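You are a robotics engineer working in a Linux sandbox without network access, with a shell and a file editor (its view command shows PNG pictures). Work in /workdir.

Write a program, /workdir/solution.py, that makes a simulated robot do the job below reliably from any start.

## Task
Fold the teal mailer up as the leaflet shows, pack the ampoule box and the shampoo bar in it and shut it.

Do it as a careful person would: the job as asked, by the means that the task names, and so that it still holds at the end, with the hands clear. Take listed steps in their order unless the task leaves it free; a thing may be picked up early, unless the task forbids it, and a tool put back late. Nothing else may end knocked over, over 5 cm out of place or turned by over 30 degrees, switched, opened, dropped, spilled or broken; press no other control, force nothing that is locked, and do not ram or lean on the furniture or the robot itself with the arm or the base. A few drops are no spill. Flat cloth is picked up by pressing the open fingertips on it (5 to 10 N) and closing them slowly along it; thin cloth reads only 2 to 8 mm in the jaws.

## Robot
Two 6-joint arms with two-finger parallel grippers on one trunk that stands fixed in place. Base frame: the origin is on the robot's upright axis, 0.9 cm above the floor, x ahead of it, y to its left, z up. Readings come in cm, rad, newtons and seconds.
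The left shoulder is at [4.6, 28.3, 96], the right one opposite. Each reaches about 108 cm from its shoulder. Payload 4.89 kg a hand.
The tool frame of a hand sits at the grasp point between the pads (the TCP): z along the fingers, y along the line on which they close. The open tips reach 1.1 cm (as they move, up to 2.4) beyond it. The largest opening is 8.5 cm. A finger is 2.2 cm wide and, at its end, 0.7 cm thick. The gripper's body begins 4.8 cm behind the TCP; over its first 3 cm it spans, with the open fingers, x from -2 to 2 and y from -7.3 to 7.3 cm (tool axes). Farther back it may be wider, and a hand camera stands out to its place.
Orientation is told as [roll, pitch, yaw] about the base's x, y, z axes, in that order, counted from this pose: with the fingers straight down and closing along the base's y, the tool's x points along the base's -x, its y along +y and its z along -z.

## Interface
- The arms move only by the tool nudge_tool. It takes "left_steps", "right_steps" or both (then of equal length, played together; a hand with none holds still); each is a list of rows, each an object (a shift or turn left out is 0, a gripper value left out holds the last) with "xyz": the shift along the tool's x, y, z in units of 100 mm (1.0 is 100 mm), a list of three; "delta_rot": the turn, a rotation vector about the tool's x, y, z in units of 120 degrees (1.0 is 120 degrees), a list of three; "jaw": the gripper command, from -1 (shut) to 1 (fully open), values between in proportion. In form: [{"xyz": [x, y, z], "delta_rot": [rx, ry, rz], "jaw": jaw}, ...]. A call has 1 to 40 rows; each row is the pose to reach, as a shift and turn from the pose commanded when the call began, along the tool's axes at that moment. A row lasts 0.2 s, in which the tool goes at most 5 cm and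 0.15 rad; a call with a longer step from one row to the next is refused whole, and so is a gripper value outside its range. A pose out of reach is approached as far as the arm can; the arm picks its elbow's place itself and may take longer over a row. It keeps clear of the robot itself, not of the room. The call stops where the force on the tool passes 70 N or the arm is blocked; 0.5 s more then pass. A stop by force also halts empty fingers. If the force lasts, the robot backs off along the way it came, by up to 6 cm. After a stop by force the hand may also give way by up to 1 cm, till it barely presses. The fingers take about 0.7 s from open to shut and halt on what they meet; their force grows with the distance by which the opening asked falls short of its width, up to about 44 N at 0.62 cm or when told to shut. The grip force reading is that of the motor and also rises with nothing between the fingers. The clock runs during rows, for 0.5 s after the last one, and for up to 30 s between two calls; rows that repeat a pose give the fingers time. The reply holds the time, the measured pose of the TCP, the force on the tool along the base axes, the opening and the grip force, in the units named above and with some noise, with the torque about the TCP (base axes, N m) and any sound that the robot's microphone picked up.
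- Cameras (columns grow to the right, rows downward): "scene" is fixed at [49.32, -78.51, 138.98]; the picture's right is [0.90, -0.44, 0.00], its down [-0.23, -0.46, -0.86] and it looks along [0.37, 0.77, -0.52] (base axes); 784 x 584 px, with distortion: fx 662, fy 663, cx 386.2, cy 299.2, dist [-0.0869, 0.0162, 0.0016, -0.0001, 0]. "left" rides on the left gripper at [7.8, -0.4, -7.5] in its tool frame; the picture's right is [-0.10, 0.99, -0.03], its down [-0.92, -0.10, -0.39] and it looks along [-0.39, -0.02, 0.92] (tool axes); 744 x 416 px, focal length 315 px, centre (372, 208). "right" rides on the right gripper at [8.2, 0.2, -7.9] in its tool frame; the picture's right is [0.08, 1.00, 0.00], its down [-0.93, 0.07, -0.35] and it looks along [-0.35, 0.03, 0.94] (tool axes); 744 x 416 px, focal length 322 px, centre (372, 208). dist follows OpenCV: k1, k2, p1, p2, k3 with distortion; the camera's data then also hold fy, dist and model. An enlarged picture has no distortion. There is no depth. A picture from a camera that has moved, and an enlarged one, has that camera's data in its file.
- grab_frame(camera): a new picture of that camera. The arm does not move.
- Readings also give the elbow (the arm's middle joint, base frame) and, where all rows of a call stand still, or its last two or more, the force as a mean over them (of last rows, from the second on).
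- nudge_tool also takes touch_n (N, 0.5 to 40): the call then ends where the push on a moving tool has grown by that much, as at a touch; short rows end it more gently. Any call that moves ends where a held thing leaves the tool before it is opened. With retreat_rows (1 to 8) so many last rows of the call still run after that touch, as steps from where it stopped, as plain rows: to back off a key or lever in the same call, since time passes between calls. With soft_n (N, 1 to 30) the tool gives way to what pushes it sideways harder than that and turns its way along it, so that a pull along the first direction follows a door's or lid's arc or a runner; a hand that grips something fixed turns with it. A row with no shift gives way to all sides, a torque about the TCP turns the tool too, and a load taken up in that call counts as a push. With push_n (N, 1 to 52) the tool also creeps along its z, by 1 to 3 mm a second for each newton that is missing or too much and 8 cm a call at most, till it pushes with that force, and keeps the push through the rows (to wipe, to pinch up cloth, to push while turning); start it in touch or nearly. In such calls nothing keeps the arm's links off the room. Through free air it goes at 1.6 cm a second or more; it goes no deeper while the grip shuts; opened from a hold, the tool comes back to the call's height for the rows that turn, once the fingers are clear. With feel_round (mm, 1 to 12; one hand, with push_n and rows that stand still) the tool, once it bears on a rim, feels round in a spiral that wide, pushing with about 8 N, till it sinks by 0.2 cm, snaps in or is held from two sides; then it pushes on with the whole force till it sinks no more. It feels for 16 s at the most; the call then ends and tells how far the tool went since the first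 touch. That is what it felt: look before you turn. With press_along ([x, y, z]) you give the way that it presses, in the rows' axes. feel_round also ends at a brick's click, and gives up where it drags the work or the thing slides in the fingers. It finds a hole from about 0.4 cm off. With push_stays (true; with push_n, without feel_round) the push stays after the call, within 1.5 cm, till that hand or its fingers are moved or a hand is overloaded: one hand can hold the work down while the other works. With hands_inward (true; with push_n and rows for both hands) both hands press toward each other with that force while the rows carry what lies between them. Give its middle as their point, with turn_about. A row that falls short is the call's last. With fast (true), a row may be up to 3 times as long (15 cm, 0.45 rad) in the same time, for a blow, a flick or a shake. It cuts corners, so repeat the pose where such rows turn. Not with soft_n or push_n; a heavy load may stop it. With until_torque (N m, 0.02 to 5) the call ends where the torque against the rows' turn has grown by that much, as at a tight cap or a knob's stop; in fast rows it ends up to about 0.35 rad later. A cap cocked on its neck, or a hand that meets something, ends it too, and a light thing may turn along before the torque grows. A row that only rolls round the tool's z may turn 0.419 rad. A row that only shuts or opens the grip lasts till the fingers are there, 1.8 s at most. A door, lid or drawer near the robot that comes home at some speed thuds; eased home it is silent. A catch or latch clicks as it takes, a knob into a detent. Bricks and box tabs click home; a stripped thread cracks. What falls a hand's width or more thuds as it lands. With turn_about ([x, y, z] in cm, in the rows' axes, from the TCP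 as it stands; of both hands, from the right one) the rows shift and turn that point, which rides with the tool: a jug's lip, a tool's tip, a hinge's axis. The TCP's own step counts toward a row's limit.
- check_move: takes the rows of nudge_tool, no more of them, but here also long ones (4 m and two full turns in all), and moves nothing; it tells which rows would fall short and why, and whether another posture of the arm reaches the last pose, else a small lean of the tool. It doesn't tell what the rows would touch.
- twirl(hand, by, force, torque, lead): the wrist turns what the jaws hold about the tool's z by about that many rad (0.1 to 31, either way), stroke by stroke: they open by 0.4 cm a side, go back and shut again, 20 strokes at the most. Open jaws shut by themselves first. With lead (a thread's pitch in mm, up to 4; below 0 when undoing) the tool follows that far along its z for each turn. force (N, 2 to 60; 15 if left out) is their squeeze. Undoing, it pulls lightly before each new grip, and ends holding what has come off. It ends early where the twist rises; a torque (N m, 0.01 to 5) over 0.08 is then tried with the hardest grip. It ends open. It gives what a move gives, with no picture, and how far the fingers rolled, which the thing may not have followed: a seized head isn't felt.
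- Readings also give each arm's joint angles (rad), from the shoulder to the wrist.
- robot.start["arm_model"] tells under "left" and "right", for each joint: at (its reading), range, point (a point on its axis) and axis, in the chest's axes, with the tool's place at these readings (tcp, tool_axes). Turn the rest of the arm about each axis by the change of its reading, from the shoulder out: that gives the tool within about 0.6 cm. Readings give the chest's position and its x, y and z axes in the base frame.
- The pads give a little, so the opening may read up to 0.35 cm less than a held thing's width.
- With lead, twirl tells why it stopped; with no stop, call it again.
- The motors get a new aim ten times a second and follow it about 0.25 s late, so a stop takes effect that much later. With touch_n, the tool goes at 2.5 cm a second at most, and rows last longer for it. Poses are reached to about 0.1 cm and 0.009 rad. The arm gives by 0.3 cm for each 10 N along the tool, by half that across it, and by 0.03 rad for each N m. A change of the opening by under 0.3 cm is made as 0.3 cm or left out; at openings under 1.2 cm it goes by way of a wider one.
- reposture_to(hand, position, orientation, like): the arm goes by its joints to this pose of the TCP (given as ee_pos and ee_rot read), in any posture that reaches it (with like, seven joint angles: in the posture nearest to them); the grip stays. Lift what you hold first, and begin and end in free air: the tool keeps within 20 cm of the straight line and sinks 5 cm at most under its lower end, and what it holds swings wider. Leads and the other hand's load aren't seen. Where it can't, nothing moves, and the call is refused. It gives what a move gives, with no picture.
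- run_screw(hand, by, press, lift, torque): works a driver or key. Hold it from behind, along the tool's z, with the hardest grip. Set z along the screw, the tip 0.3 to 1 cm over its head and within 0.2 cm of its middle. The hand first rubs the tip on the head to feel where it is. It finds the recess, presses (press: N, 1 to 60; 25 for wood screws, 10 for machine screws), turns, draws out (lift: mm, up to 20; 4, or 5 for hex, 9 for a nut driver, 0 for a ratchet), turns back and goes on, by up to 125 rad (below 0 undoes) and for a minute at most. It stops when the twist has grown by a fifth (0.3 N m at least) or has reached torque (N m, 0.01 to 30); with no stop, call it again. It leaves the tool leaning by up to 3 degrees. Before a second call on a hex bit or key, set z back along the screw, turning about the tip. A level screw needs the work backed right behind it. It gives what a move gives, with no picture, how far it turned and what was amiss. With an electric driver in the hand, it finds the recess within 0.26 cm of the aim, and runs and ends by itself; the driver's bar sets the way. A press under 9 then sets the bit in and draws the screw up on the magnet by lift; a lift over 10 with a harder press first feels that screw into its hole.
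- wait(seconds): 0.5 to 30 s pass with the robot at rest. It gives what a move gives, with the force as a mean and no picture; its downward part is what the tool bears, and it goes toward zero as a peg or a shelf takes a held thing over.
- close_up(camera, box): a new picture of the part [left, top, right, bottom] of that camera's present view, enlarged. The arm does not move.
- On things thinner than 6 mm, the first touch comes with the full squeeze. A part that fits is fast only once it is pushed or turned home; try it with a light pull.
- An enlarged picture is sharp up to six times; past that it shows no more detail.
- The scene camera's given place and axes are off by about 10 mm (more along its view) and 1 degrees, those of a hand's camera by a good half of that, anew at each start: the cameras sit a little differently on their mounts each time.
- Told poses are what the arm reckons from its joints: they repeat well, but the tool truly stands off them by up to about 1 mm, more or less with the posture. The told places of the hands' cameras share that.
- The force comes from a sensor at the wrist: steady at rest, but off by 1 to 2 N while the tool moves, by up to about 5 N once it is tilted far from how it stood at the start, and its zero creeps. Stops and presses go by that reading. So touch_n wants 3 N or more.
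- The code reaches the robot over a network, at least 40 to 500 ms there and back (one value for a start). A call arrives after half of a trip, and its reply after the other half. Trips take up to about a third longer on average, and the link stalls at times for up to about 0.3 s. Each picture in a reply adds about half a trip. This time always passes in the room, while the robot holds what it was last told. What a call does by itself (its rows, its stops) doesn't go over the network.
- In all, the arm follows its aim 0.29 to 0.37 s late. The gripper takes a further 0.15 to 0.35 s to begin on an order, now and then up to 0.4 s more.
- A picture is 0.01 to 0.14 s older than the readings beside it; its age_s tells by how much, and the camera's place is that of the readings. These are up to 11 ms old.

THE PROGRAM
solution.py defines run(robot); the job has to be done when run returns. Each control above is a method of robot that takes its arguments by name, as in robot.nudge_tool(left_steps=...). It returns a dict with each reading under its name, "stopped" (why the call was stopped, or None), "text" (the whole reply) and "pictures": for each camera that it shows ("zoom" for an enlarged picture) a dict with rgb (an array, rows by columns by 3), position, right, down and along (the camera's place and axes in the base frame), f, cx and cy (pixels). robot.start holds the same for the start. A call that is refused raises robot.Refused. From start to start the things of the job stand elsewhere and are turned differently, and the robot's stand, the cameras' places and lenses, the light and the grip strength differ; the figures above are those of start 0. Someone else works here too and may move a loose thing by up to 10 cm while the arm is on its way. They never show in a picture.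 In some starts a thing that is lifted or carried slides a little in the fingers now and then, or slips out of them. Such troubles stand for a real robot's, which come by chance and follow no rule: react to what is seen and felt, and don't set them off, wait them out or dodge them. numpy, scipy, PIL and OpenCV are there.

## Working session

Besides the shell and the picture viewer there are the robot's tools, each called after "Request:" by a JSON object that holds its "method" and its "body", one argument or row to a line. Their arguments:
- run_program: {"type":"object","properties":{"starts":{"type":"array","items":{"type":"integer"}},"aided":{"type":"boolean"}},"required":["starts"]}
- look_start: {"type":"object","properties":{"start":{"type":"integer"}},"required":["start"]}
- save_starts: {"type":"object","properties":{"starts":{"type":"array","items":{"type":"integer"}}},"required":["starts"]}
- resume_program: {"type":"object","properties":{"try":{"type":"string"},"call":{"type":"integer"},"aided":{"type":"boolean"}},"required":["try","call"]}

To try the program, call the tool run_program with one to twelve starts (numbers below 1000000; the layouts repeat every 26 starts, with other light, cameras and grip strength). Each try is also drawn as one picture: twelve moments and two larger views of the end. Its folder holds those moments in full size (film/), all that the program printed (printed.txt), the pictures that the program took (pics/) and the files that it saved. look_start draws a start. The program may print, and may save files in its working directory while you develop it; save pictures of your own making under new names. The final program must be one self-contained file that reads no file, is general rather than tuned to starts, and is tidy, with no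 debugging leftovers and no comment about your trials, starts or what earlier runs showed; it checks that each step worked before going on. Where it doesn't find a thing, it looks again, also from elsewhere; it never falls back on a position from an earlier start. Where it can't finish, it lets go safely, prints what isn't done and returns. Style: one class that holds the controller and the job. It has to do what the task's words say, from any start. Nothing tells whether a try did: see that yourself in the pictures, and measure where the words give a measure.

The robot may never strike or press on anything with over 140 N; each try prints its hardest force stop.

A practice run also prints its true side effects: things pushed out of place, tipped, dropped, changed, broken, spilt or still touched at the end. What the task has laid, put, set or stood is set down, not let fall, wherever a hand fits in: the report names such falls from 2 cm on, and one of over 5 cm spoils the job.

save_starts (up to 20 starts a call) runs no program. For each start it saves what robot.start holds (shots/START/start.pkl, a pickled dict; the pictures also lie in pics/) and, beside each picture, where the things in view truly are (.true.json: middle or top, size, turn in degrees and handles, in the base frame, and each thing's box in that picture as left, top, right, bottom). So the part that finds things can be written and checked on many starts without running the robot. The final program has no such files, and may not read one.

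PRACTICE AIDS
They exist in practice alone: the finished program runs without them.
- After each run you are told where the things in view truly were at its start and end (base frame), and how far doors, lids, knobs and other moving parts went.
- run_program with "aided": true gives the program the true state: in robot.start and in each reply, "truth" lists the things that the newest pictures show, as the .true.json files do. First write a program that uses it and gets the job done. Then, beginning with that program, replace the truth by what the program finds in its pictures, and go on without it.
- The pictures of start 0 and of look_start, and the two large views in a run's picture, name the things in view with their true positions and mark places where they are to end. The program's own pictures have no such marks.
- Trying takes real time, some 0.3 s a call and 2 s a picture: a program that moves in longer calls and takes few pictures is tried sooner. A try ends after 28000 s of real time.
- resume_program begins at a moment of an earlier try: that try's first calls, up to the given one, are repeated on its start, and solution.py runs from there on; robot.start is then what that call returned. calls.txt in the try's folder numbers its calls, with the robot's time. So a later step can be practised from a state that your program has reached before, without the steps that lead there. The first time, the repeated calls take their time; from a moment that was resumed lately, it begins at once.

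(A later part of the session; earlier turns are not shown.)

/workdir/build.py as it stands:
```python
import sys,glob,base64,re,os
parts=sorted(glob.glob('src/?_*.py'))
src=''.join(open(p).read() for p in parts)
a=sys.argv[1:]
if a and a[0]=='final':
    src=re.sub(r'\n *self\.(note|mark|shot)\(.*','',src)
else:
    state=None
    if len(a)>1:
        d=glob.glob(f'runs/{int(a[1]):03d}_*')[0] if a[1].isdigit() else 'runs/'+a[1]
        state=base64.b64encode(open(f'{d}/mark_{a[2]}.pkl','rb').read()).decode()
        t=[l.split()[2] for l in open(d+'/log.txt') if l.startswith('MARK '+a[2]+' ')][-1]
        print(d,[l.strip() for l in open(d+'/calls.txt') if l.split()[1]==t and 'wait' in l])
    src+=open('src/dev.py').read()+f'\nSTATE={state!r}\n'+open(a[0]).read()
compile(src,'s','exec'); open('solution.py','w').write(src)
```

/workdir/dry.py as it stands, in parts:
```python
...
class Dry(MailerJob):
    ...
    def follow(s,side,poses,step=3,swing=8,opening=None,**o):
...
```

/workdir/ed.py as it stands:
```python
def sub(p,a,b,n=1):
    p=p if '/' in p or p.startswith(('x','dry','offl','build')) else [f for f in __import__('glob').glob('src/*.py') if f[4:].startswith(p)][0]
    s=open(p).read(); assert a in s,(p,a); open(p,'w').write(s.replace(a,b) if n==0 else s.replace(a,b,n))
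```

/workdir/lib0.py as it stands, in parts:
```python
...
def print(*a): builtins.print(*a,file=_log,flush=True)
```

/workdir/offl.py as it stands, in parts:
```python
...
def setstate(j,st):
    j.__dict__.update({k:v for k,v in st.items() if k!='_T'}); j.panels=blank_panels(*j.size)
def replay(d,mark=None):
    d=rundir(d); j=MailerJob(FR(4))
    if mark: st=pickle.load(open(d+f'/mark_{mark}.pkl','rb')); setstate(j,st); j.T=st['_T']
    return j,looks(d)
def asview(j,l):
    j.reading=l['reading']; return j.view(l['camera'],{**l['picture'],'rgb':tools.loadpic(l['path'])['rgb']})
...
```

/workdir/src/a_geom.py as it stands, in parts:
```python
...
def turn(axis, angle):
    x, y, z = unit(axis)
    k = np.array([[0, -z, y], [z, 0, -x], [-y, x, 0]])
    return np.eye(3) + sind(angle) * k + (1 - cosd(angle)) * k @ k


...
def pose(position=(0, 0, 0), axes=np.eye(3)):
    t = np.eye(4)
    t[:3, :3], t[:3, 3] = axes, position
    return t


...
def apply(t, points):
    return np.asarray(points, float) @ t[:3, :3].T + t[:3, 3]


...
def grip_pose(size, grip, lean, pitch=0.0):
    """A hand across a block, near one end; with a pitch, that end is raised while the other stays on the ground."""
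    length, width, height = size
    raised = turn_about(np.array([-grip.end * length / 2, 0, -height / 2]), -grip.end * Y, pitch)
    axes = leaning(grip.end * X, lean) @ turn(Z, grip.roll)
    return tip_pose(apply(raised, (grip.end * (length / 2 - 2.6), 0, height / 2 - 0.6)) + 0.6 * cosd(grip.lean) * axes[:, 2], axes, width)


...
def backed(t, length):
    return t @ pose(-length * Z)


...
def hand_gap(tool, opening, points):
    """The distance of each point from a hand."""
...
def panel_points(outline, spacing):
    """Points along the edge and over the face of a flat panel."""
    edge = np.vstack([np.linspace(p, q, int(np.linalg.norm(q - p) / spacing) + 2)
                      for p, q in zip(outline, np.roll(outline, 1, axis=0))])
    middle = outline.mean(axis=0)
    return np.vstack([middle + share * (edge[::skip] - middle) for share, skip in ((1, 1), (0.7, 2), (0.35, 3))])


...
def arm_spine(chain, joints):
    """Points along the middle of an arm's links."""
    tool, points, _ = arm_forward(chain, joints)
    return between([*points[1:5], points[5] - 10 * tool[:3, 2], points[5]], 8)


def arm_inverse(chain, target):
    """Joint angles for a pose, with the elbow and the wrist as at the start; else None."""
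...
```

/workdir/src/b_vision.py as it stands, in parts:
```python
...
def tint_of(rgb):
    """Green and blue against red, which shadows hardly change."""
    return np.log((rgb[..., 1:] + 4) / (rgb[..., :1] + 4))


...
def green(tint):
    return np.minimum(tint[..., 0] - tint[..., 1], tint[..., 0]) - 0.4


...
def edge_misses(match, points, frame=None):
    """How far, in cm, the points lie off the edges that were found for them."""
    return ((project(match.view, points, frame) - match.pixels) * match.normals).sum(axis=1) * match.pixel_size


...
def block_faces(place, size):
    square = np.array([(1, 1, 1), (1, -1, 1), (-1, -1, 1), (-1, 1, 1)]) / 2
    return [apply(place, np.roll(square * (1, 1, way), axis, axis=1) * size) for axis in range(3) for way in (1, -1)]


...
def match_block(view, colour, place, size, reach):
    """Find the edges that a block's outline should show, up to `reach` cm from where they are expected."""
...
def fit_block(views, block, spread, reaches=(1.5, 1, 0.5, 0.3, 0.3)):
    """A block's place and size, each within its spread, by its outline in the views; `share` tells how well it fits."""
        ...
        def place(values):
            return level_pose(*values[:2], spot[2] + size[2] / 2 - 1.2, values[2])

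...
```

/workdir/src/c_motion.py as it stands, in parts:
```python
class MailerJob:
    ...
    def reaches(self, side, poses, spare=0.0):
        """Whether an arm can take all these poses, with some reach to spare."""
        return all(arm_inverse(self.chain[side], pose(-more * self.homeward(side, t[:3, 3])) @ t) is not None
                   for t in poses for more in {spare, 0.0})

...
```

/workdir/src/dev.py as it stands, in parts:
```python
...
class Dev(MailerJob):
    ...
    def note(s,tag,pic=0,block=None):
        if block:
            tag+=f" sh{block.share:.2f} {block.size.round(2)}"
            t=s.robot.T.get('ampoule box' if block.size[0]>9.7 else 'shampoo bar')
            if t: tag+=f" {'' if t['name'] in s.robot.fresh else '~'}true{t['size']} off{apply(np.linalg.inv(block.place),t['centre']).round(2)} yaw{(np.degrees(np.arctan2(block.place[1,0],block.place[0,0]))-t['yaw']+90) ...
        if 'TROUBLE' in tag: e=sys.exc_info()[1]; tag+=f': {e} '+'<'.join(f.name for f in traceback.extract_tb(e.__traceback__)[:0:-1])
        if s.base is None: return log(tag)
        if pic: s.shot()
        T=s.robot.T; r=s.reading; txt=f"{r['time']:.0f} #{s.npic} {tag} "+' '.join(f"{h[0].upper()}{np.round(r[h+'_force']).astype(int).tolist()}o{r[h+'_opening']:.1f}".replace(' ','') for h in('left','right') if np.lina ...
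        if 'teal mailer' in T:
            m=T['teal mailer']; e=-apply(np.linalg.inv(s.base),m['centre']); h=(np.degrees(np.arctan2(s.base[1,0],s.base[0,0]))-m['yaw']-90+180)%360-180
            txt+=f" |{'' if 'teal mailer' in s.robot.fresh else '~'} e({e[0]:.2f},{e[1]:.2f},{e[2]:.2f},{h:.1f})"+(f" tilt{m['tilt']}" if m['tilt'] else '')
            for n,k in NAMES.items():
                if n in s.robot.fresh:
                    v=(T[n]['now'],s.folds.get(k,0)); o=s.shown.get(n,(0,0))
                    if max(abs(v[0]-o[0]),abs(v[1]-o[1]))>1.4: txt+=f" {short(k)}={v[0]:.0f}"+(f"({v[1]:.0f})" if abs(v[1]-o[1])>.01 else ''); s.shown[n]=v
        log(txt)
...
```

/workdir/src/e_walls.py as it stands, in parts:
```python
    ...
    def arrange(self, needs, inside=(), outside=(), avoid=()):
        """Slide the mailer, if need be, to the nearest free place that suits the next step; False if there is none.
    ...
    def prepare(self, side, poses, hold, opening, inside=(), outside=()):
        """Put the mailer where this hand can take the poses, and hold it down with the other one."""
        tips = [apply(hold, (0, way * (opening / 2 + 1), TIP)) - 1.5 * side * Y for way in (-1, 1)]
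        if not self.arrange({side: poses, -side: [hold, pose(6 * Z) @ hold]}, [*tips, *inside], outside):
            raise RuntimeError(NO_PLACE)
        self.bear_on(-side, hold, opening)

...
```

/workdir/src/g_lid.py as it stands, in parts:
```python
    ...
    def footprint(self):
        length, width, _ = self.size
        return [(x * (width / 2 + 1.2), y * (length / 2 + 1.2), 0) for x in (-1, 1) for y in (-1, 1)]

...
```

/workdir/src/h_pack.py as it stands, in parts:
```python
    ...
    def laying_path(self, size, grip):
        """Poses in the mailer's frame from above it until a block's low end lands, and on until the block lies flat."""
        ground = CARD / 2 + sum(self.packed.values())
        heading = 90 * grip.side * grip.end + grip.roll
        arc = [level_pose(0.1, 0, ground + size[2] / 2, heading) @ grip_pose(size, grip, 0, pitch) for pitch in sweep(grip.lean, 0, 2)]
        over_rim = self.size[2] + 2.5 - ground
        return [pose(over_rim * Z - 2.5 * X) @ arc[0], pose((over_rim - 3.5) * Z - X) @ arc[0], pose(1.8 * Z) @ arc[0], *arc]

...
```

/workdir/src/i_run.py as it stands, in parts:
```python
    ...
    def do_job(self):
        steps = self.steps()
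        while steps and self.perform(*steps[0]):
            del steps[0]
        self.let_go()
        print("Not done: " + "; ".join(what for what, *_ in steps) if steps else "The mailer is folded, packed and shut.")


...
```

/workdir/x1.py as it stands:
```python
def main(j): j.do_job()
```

View /workdir/view/m.png

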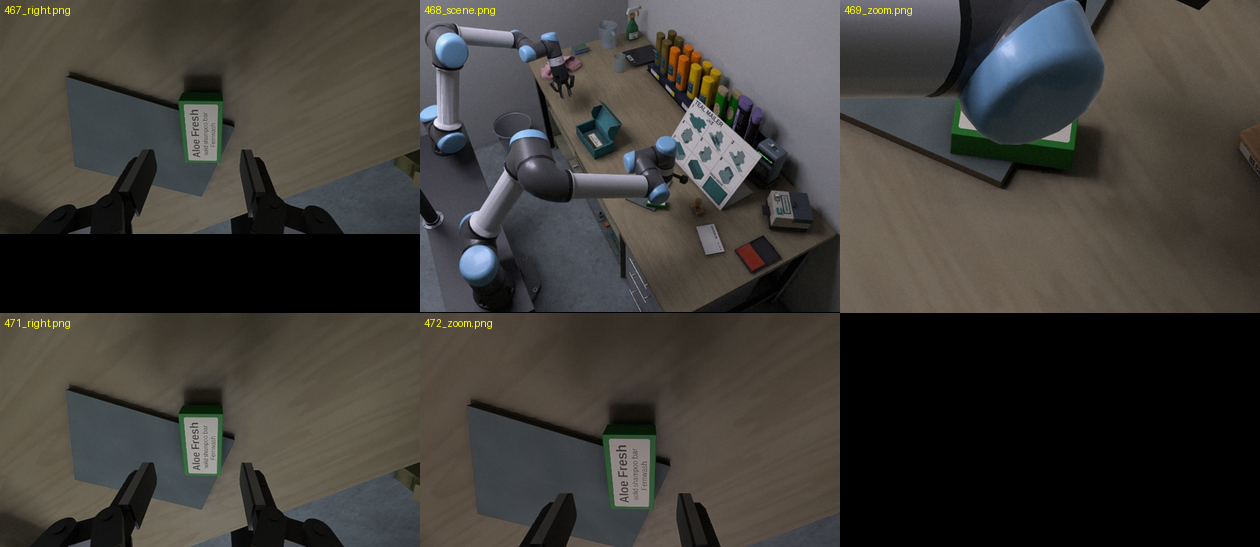

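```bash
cd /workdir && cat > t5.py <<'E'
from offl import *
j,L=replay('046_start37','ampoule')
l=[l for l in L if l['path'].endswith('467_right.png')][0]; setstate(j,l['state']); v=asview(j,l)
t=l['T']['shampoo bar']; print(t)
b=SimpleNamespace(colour=green,place=pose(t['centre'],turn(Z,t['yaw'])),size=np.array([7.97,4.3,2.18]))
b=fit_block([v],b,(1,1,0,0,0,10,0,0,0)); print(b.share)
m=match_block(v,green,b.place,b.size,.3); print(m.expected,len(m.shares)); print(edge_misses(m,apply(b.place,m.shares*b.size)).round(2))
row=230; print(np.c_[np.arange(316,336),v.rgb[row,316:336].round(),(100*green(tint_of(v.rgb[row,316:336])-v.wood)).round()].astype(int).T, v.wood)
E
python3 t5.py
```

```text
{'name': 'shampoo bar', 'centre': [77.8, -37.5, 80.7], 'size': [8.0, 4.3, 2.3], 'yaw': -38.0, 'tilt': 0, 'foot_top_z': [79.5, 81.8]}
0.4090909090909091
44 18
[ 0.02  0.01  0.01  0.02  0.01  0.01  0.01  0.03  0.03  0.02  0.02  0.03
 -0.01 -0.01 -0.02 -0.03 -0.04 -0.04]
[[316 317 318 319 320 321 322 323 324 325 326 327 328 329 330 331 332 333
  334 335]
 [ 52  53  52  49  45  43  46  47  46  47  47  51  73 115 142 147 147 147
  147 147]
 [ 59  60  60  62  66  77  89  94  93  94  93  91 102 131 147 147 145 145
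  145 145]
 [ 63  63  62  60  55  52  55  56  54  55  55  57  75 113 137 142 143 142
  142 142]
 [-63 -62 -61 -55 -40 -21 -11  -8  -6  -7  -9 -13 -28 -43 -51 -55 -56 -56
  -56 -56]] [-0.07408655 -0.2508985 ]
```

```bash
cd /workdir && (grep -v MARK runs/046_start51/log.txt | sed -n '/== shampoo/,$p' | sed -E 's/ #[0-9]+//; s/\b0\././g; s/ +/ /g; s/R\[[^]]*\]o4..//; s/wedge//' | cut -c1-110 | head -36; ./sm 046_start32 170 | grep -B4 -A6 "NOT YET"; ./sm 046_start30 170 | grep -B4 -A5 "NOT YET") | head -c 7000
```

```text
1038 == shampoo | e(.01,-.10,-.02,-.1)
1046 look .86 .74 .00 | e(-.01,-.04,-.02,.2) lid=-31(-30)
1051 look .83 .68 .00  | e(-.01,-.05,-.02,.1) flap=72(73) Rw=88(84)
1060   | e(-.01,-.05,-.02,.1)
1061   | e(-.01,-.05,-.02,.1) lid=-22(-30)
1063   | e(-.01,-.05,-.02,.1) back=91 lid=-4
1065   | e(-.01,-.05,-.02,.1) lid=17
1067   | e(-.01,-.05,-.02,.1) lid=38
1068   | e(-.01,-.05,-.02,.1)
1069   | e(-.01,-.05,-.02,.1) lid=40
1070   | e(-.01,-.05,-.02,.1) flap=74
1072   | e(-.01,-.05,-.02,.1) flap=86
1073  L[-3,-2,2]o4.6  | e(-.01,-.05,-.02,.1) flap=98
1074  L[-3,1,3]o4.6  | e(-.01,-.05,-.02,.1) lid=42 flap=108
1075  L[-4,0,4]o4.3  | e(-.01,-.05,-.02,.1) flap=117
1077  L[-4,-1,3]o4.1  | e(-.01,-.05,-.02,.1) flap=122
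1078  L[-2,0,6]o4.2  | e(-.01,-.05,-.02,.1) lid=47
1079  L[-3,-1,5]o4.2  | e(-.01,-.05,-.02,.1) lid=53 flap=120
1081   | e(-.01,-.05,-.02,.1) lid=56 flap=115
1082  L[0,0,4]o4.6  | e(-.01,-.05,-.02,.1) lid=60 flap=113
1083   | e(-.01,-.05,-.02,.1) lid=62 flap=92
1085   | e(-.01,-.05,-.02,.1) lid=64 flap=77
1086   | e(-.01,-.05,-.02,.1) lid=69 flap=73
1088   | e(-.01,-.05,-.02,.1) lid=76
1089  L[-1,1,4]o6.5  | e(-.01,-.05,-.02,.1) lid=82 flap=70
1095 pressed L[3,-2,14]o6.7  | e(-.01,-.05,-.02,.1) front=91 lid=86 flap=51
1109 look .35 .28 .21 | e(-.07,-.02,-.02,.6) lid=53(91) flap=58(90)
1109 look .71 .31 .00 | e(-.08,-.02,-.02,.7) lid=53(57) flap=58(52)
1109 == NOT YET shut the lid | e(-.08,-.02,-.02,.7) lid=53(55)
1112 look .67 .28 .00 | e(-.06,-.00,-.02,.7) lid=53(57)
1112 look .68 .28 .00 | e(-.06,-.00,-.02,.7)
1118 look .77 .35 .00  | e(-.04,-.01,-.02,-.4) Rfe=91
1118 look .76 .35 .00  | e(-.05,-.01,-.02,-.4)
1124   | e(-.04,-.01,-.02,.6)
1126   | e(-.04,-.01,-.02,.6)
1127   | e(-.04,-.01,-.02,.6)
548 edge [ .07 -.04 -.02] R[-5,-1,34]o0.0
556 lifted R[-5,-1,34]o0.0 Lt=-2 Li=12
564 raised R[-5,-1,34]o0.0
567 look -.07 .48 .78 R[-6,-1,34]o0.0 | e(-.32,-.03,.02,-.5) Lt=-2(15) Li=12(10)
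567 == NOT YET fold and lock the left side wall R[-6,-1,34]o0.0
579 edge [ .04 -.12 .02] R[-5,-1,34]o0.0
587 lifted R[-6,-1,34]o0.0 Lbe=93(92) Lo=4(-0) Lt=14 Li=59
595 raised R[-5,-1,34]o0.0 Lo=82 Lt=10 Li=52
620 rolled L[0,2,4]o3.1 R[-4,0,34]o0.0 Lo=90 Lt=19 Li=130
637 pinched .92 L[-3,1,4]o0.9 R[-3,0,32]o0.0 Lfe=90(90) Lbe=90 Lt=60 Li=120
641 seated 0 [2.08 8.38 3.04] L[-12,1,46]o0.9 R[1,1,33]o0.0
536 edge [ . -.02 -.06] L[-8,-1,35]o0.0
544 lifted L[-7,0,34]o0.0 R[0,-4,2]o0.0 Rt=15 Ri=45
552 raised L[-7,0,35]o0.0
555 look .06 .57 .66 L[-7,0,34]o0.0 front=86(87) Ro=0(85) Rt=-0(15) Ri=32(10)
555 == NOT YET fold and lock the right side wall L[-7,0,34]o0.0
568 raised L[-6,0,35]o0.0 Ro=74 Rt=10 Ri=66
600 rolled L[-4,0,34]o0.0 Rfe=90(94) Rbe=90(93) Ro=90 Rt=9 Ri=139
616 pinched .92 L[-3,-1,34]o0.0 R[-1,2,3]o0.9 Rt=60 Ri=120
620 seated 0 [ 2.15 -8.82 1.16] L[-3,0,34]o0.0 R[-4,-6,46]o0.9 Rt=75 Ri=105
 NOTE 624.6 ['heard: click, click']
```

```bash
cd /workdir && ./sm 046_start31 150 | sed -n '/== back/,/== square/p' | head -c 2500; python3 lk.py 046_start31 458 | head -c 500
```

```text
283 == back 
319 pushed R[-5,1,35]o6.7 back=72(84) Lbe=156(4)
326 look .67 .44 .13 R[-5,0,35]o6.7 Lbe=92(90) Rfe=-12(-11)
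326 == NOT YET turn in the left back ear R[-5,0,35]o6.7
343 pushed R[-5,1,35]o6.7 back=71(73) Lbe=158
349 == lbe L[-1,-3,3]o0.0 R[-5,0,35]o6.7 Lbe=95(89)
371 pushed R[-5,1,35]o6.7 front=82(85) back=71(71) Lfe=157(-13)
376 == lfe R[-5,1,35]o6.7 Lfe=92(81) Lbe=95(94)
380 carry -3 2 -15 R[-5,1,35]o6.7
451 pushed L[-2,-6,36]o6.7 back=74(72) Rbe=157(-9)
458 look .63 .66 .18 L[-3,-7,36]o6.7 | e(-.04,-.58,.07,-.5) Rfe=-12(-10) Rbe=92(91)
458 look .62 .62 .20 L[-3,-7,36]o6.7 | e(-.04,-.64,.07,-.5) Rfe=-12(-9)
458 == rbe L[-3,-7,36]o6.7 | e(-.04,-.58,.07,-.5) Rfe=-12(-10)
480 pushed L[-2,-6,36]o6.7 | e(-.04,-.58,.07,-.5) back=74(75) Rfe=154
485 == ears L[-3,-6,35]o6.7
498 pushed L[-2,-5,35]o6.7 R[-4,2,-1]o0.0 front=92(81)
502 == sqf L[-2,-5,35]o6.7
518 pushed L[-2,-6,35]o6.7 lid=2(-0) flap=-0(-4) Rw=4
523 look .58 .25 .19 L[-2,-5,35]o6.7 | e(-.10,-.59,.07,-.5) back=85(85) Rw=2
523 look .61 .44 .19 L[-2,-5,35]o6.7 | e(-.10,-.60,.07,-.6) Lfe=92(84) Rbe=92(96)
523 == square L[-2,-5,35]o6.7 | e(-.10,-.60,.07,-.6)
(np.float64(0.8118081180811808), np.float64(0.6585365853658537))
458.1 {('back ear', 1): 93, 'front': 82, ('front ear', 1): 83, ('front ear', -1): -10, 'back': 75, ('back ear', -1): 91, 'lid': -1, 'flap': -1}
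```

View /workdir/view/m.png

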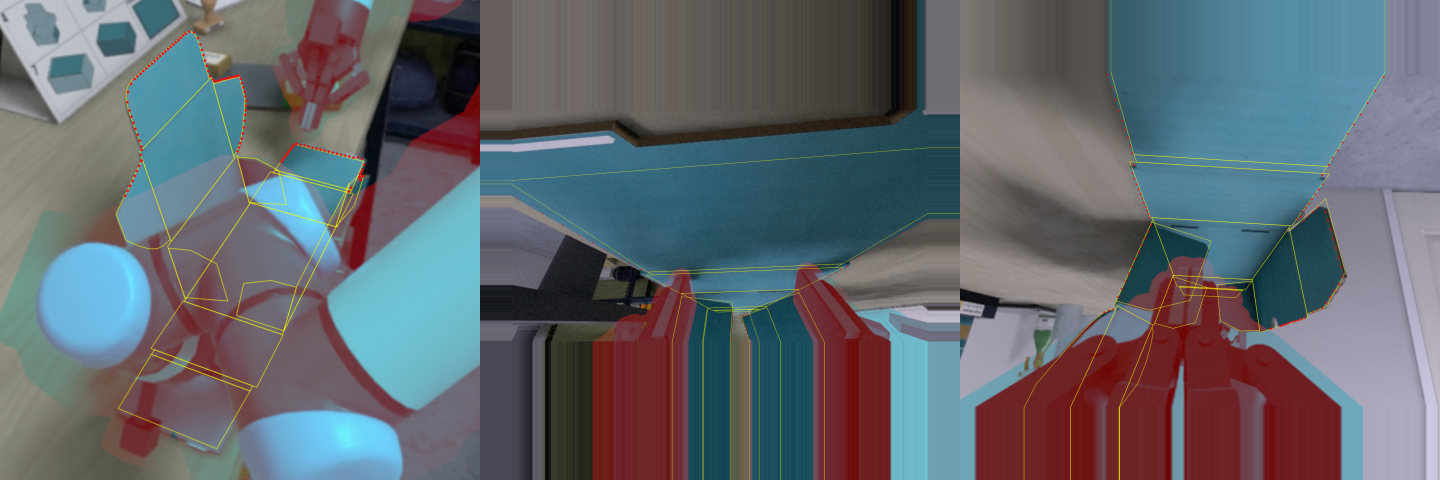

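```bash
cd /workdir && python3 - <<'E'
from ed import sub
sub('b_','''np.minimum(tint[..., 0] - tint[..., 1], tint[..., 0]) - 0.4''','''np.minimum(tint[..., 0] - tint[..., 1] - 0.18, tint[..., 0] - 0.4)''')
sub('f_','''            self.follow(side, [], rest=16, opening=opening, push_n=force, press_along=(-goal[2, :3]).tolist())
''','''            self.grip(side, opening)
            self.press(side, 8, 2)
            self.press(side, force, 3)
''')
sub('c_','''    def grip(self, side, opening):''','''    def press(self, side, force, seconds, **options):
        """Push straight down on what the hand touches."""
        self.follow(side, [], rest=5 * seconds, push_n=force, press_along=(-self.aim[side][2, :3]).tolist(), **options)

    def grip(self, side, opening):''')
sub('e_','''self.follow(side, [], rest=10, push_n=35, push_stays=True, press_along=(-goal[2, :3]).tolist())''','''self.press(side, 35, 2, push_stays=True)''')
sub('e_','''        push = dict(push_n=6, press_along=(-hold[2, :3]).tolist())
        self.follow(side, [], rest=5, **push)
        self.follow(side, [pose((goal - self.base)[:3, 3]) @ self.aim[side]], step=0.8, **push)
''','''        self.press(side, 6, 1)
        self.follow(side, [pose((goal - self.base)[:3, 3]) @ self.aim[side]], step=0.8, push_n=6, press_along=(-hold[2, :3]).tolist())
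''')
sub('g_','''        swing = [(min(self.folds["lid"] - 10, 30), 60, 1.2, -12), (44, 45, 1.5, -12), (45, 52, 1.8, -12), (45, 80, 2.8, -5),
                 (46, 105, 3.8, 2), (48, 120, 4.2, 8), (60, 116, 4.2, 15), (66, 105, 4.2, 16)]
        press = [(68, 12, 5.3), (70, 8, 6.0), (74, 4, 6.5), (80, 0, 6.5), (87, 0, 6.5)]
''','''        _, width, height = self.size
        tucked = np.degrees(np.arccos((height - 2.0) / (width - 0.35))) + 5
        swing = [(min(self.folds["lid"] - 10, 30), 60, 1.2, -12), (44, 45, 1.5, -12), (45, 52, 1.8, -12), (45, 80, 2.8, -5),
                 (46, 105, 3.8, 2), (48, 120, 4.2, 8), (tucked - 7, 116, 4.2, 15), (tucked, 105, 4.2, 16)]
        press = [(tucked + 2, 12, 5.3), (tucked + 4, 8, 6.0), (tucked + 7, 4, 6.5), (tucked / 2 + 47, 0, 6.5), (87, 0, 6.5)]
''')
sub('g_','''self.follow(side, [], rest=25, push_n=14 + 4 * attempt)''','''self.press(side, 14 + 3 * attempt, 5)''')
sub('g_','''self.prepare(side, [first, *path[::-4]]''','''self.prepare(side, [backed(first, 8), first, *path[::-4]]''')
sub('a_','ATTEMPTS = 5','ATTEMPTS = 8')
sub('i_','step(*arguments, attempt)','step(*arguments, attempt % 5)')
sub('e_','''outside=(), avoid=()):''','''outside=(), margin=lambda card: np.inf):''')
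sub('e_','''and the mailer is clear of those to `avoid`.''','''and the card's points leave some `margin`.''')
sub('e_','''all(np.linalg.norm(apply(base, card) - point, axis=1).min() > 6 + spare for point in avoid))''','''margin(apply(base, card)) > spare)''')
sub('h_','''        """Put the mailer where this hand can lay a block in it, and where its arm passes over it."""
        chain, path = self.chain[grip.side], self.laying_path(block.size, grip)
        arm = arm_spine(chain, arm_inverse(chain, block.place @ grip_pose(block.size, grip, grip.lean)))
        return self.arrange({grip.side: [path[0], path[-1]]}, self.footprint(), avoid=arm)
''','''        """Put the mailer where this hand can lay a block in it, and out of the way of the arm that fetches the block."""
        chain, path = self.chain[grip.side], self.laying_path(block.size, grip)
        goal = block.place @ grip_pose(block.size, grip, grip.lean)
        arm = cKDTree(arm_spine(chain, arm_inverse(chain, goal)))

        def margin(card):
            return min(arm.query(card)[0].min() - 6, hand_gap(goal, block.size[1] + 2, card).min() - 1)

        if (np.abs(apply(np.linalg.inv(self.base), block.place[:3, 3])[1::-1]) < self.size[:2] / 2 + 1).all():
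            return self.reaches(grip.side, self.base @ np.array(path))
        self.clutter = np.vstack([self.clutter, *(panel_points(face, 1.0) for face in block_faces(block.place, block.size))])
        return self.arrange({grip.side: [path[0], path[-1]]}, self.footprint(), margin=margin)
''')
E
cat > t5.py <<'E'
from dry import *
j=Dry('046_start26','lwing'); j.until=14
j.do_job(); print(j.msgs)
E
python3 t5.py | cut -c1-400; python3 build.py x1.py
```

```text
['\n   fold_wing(-1,) 1s', 'carry 1 0 -10']
```

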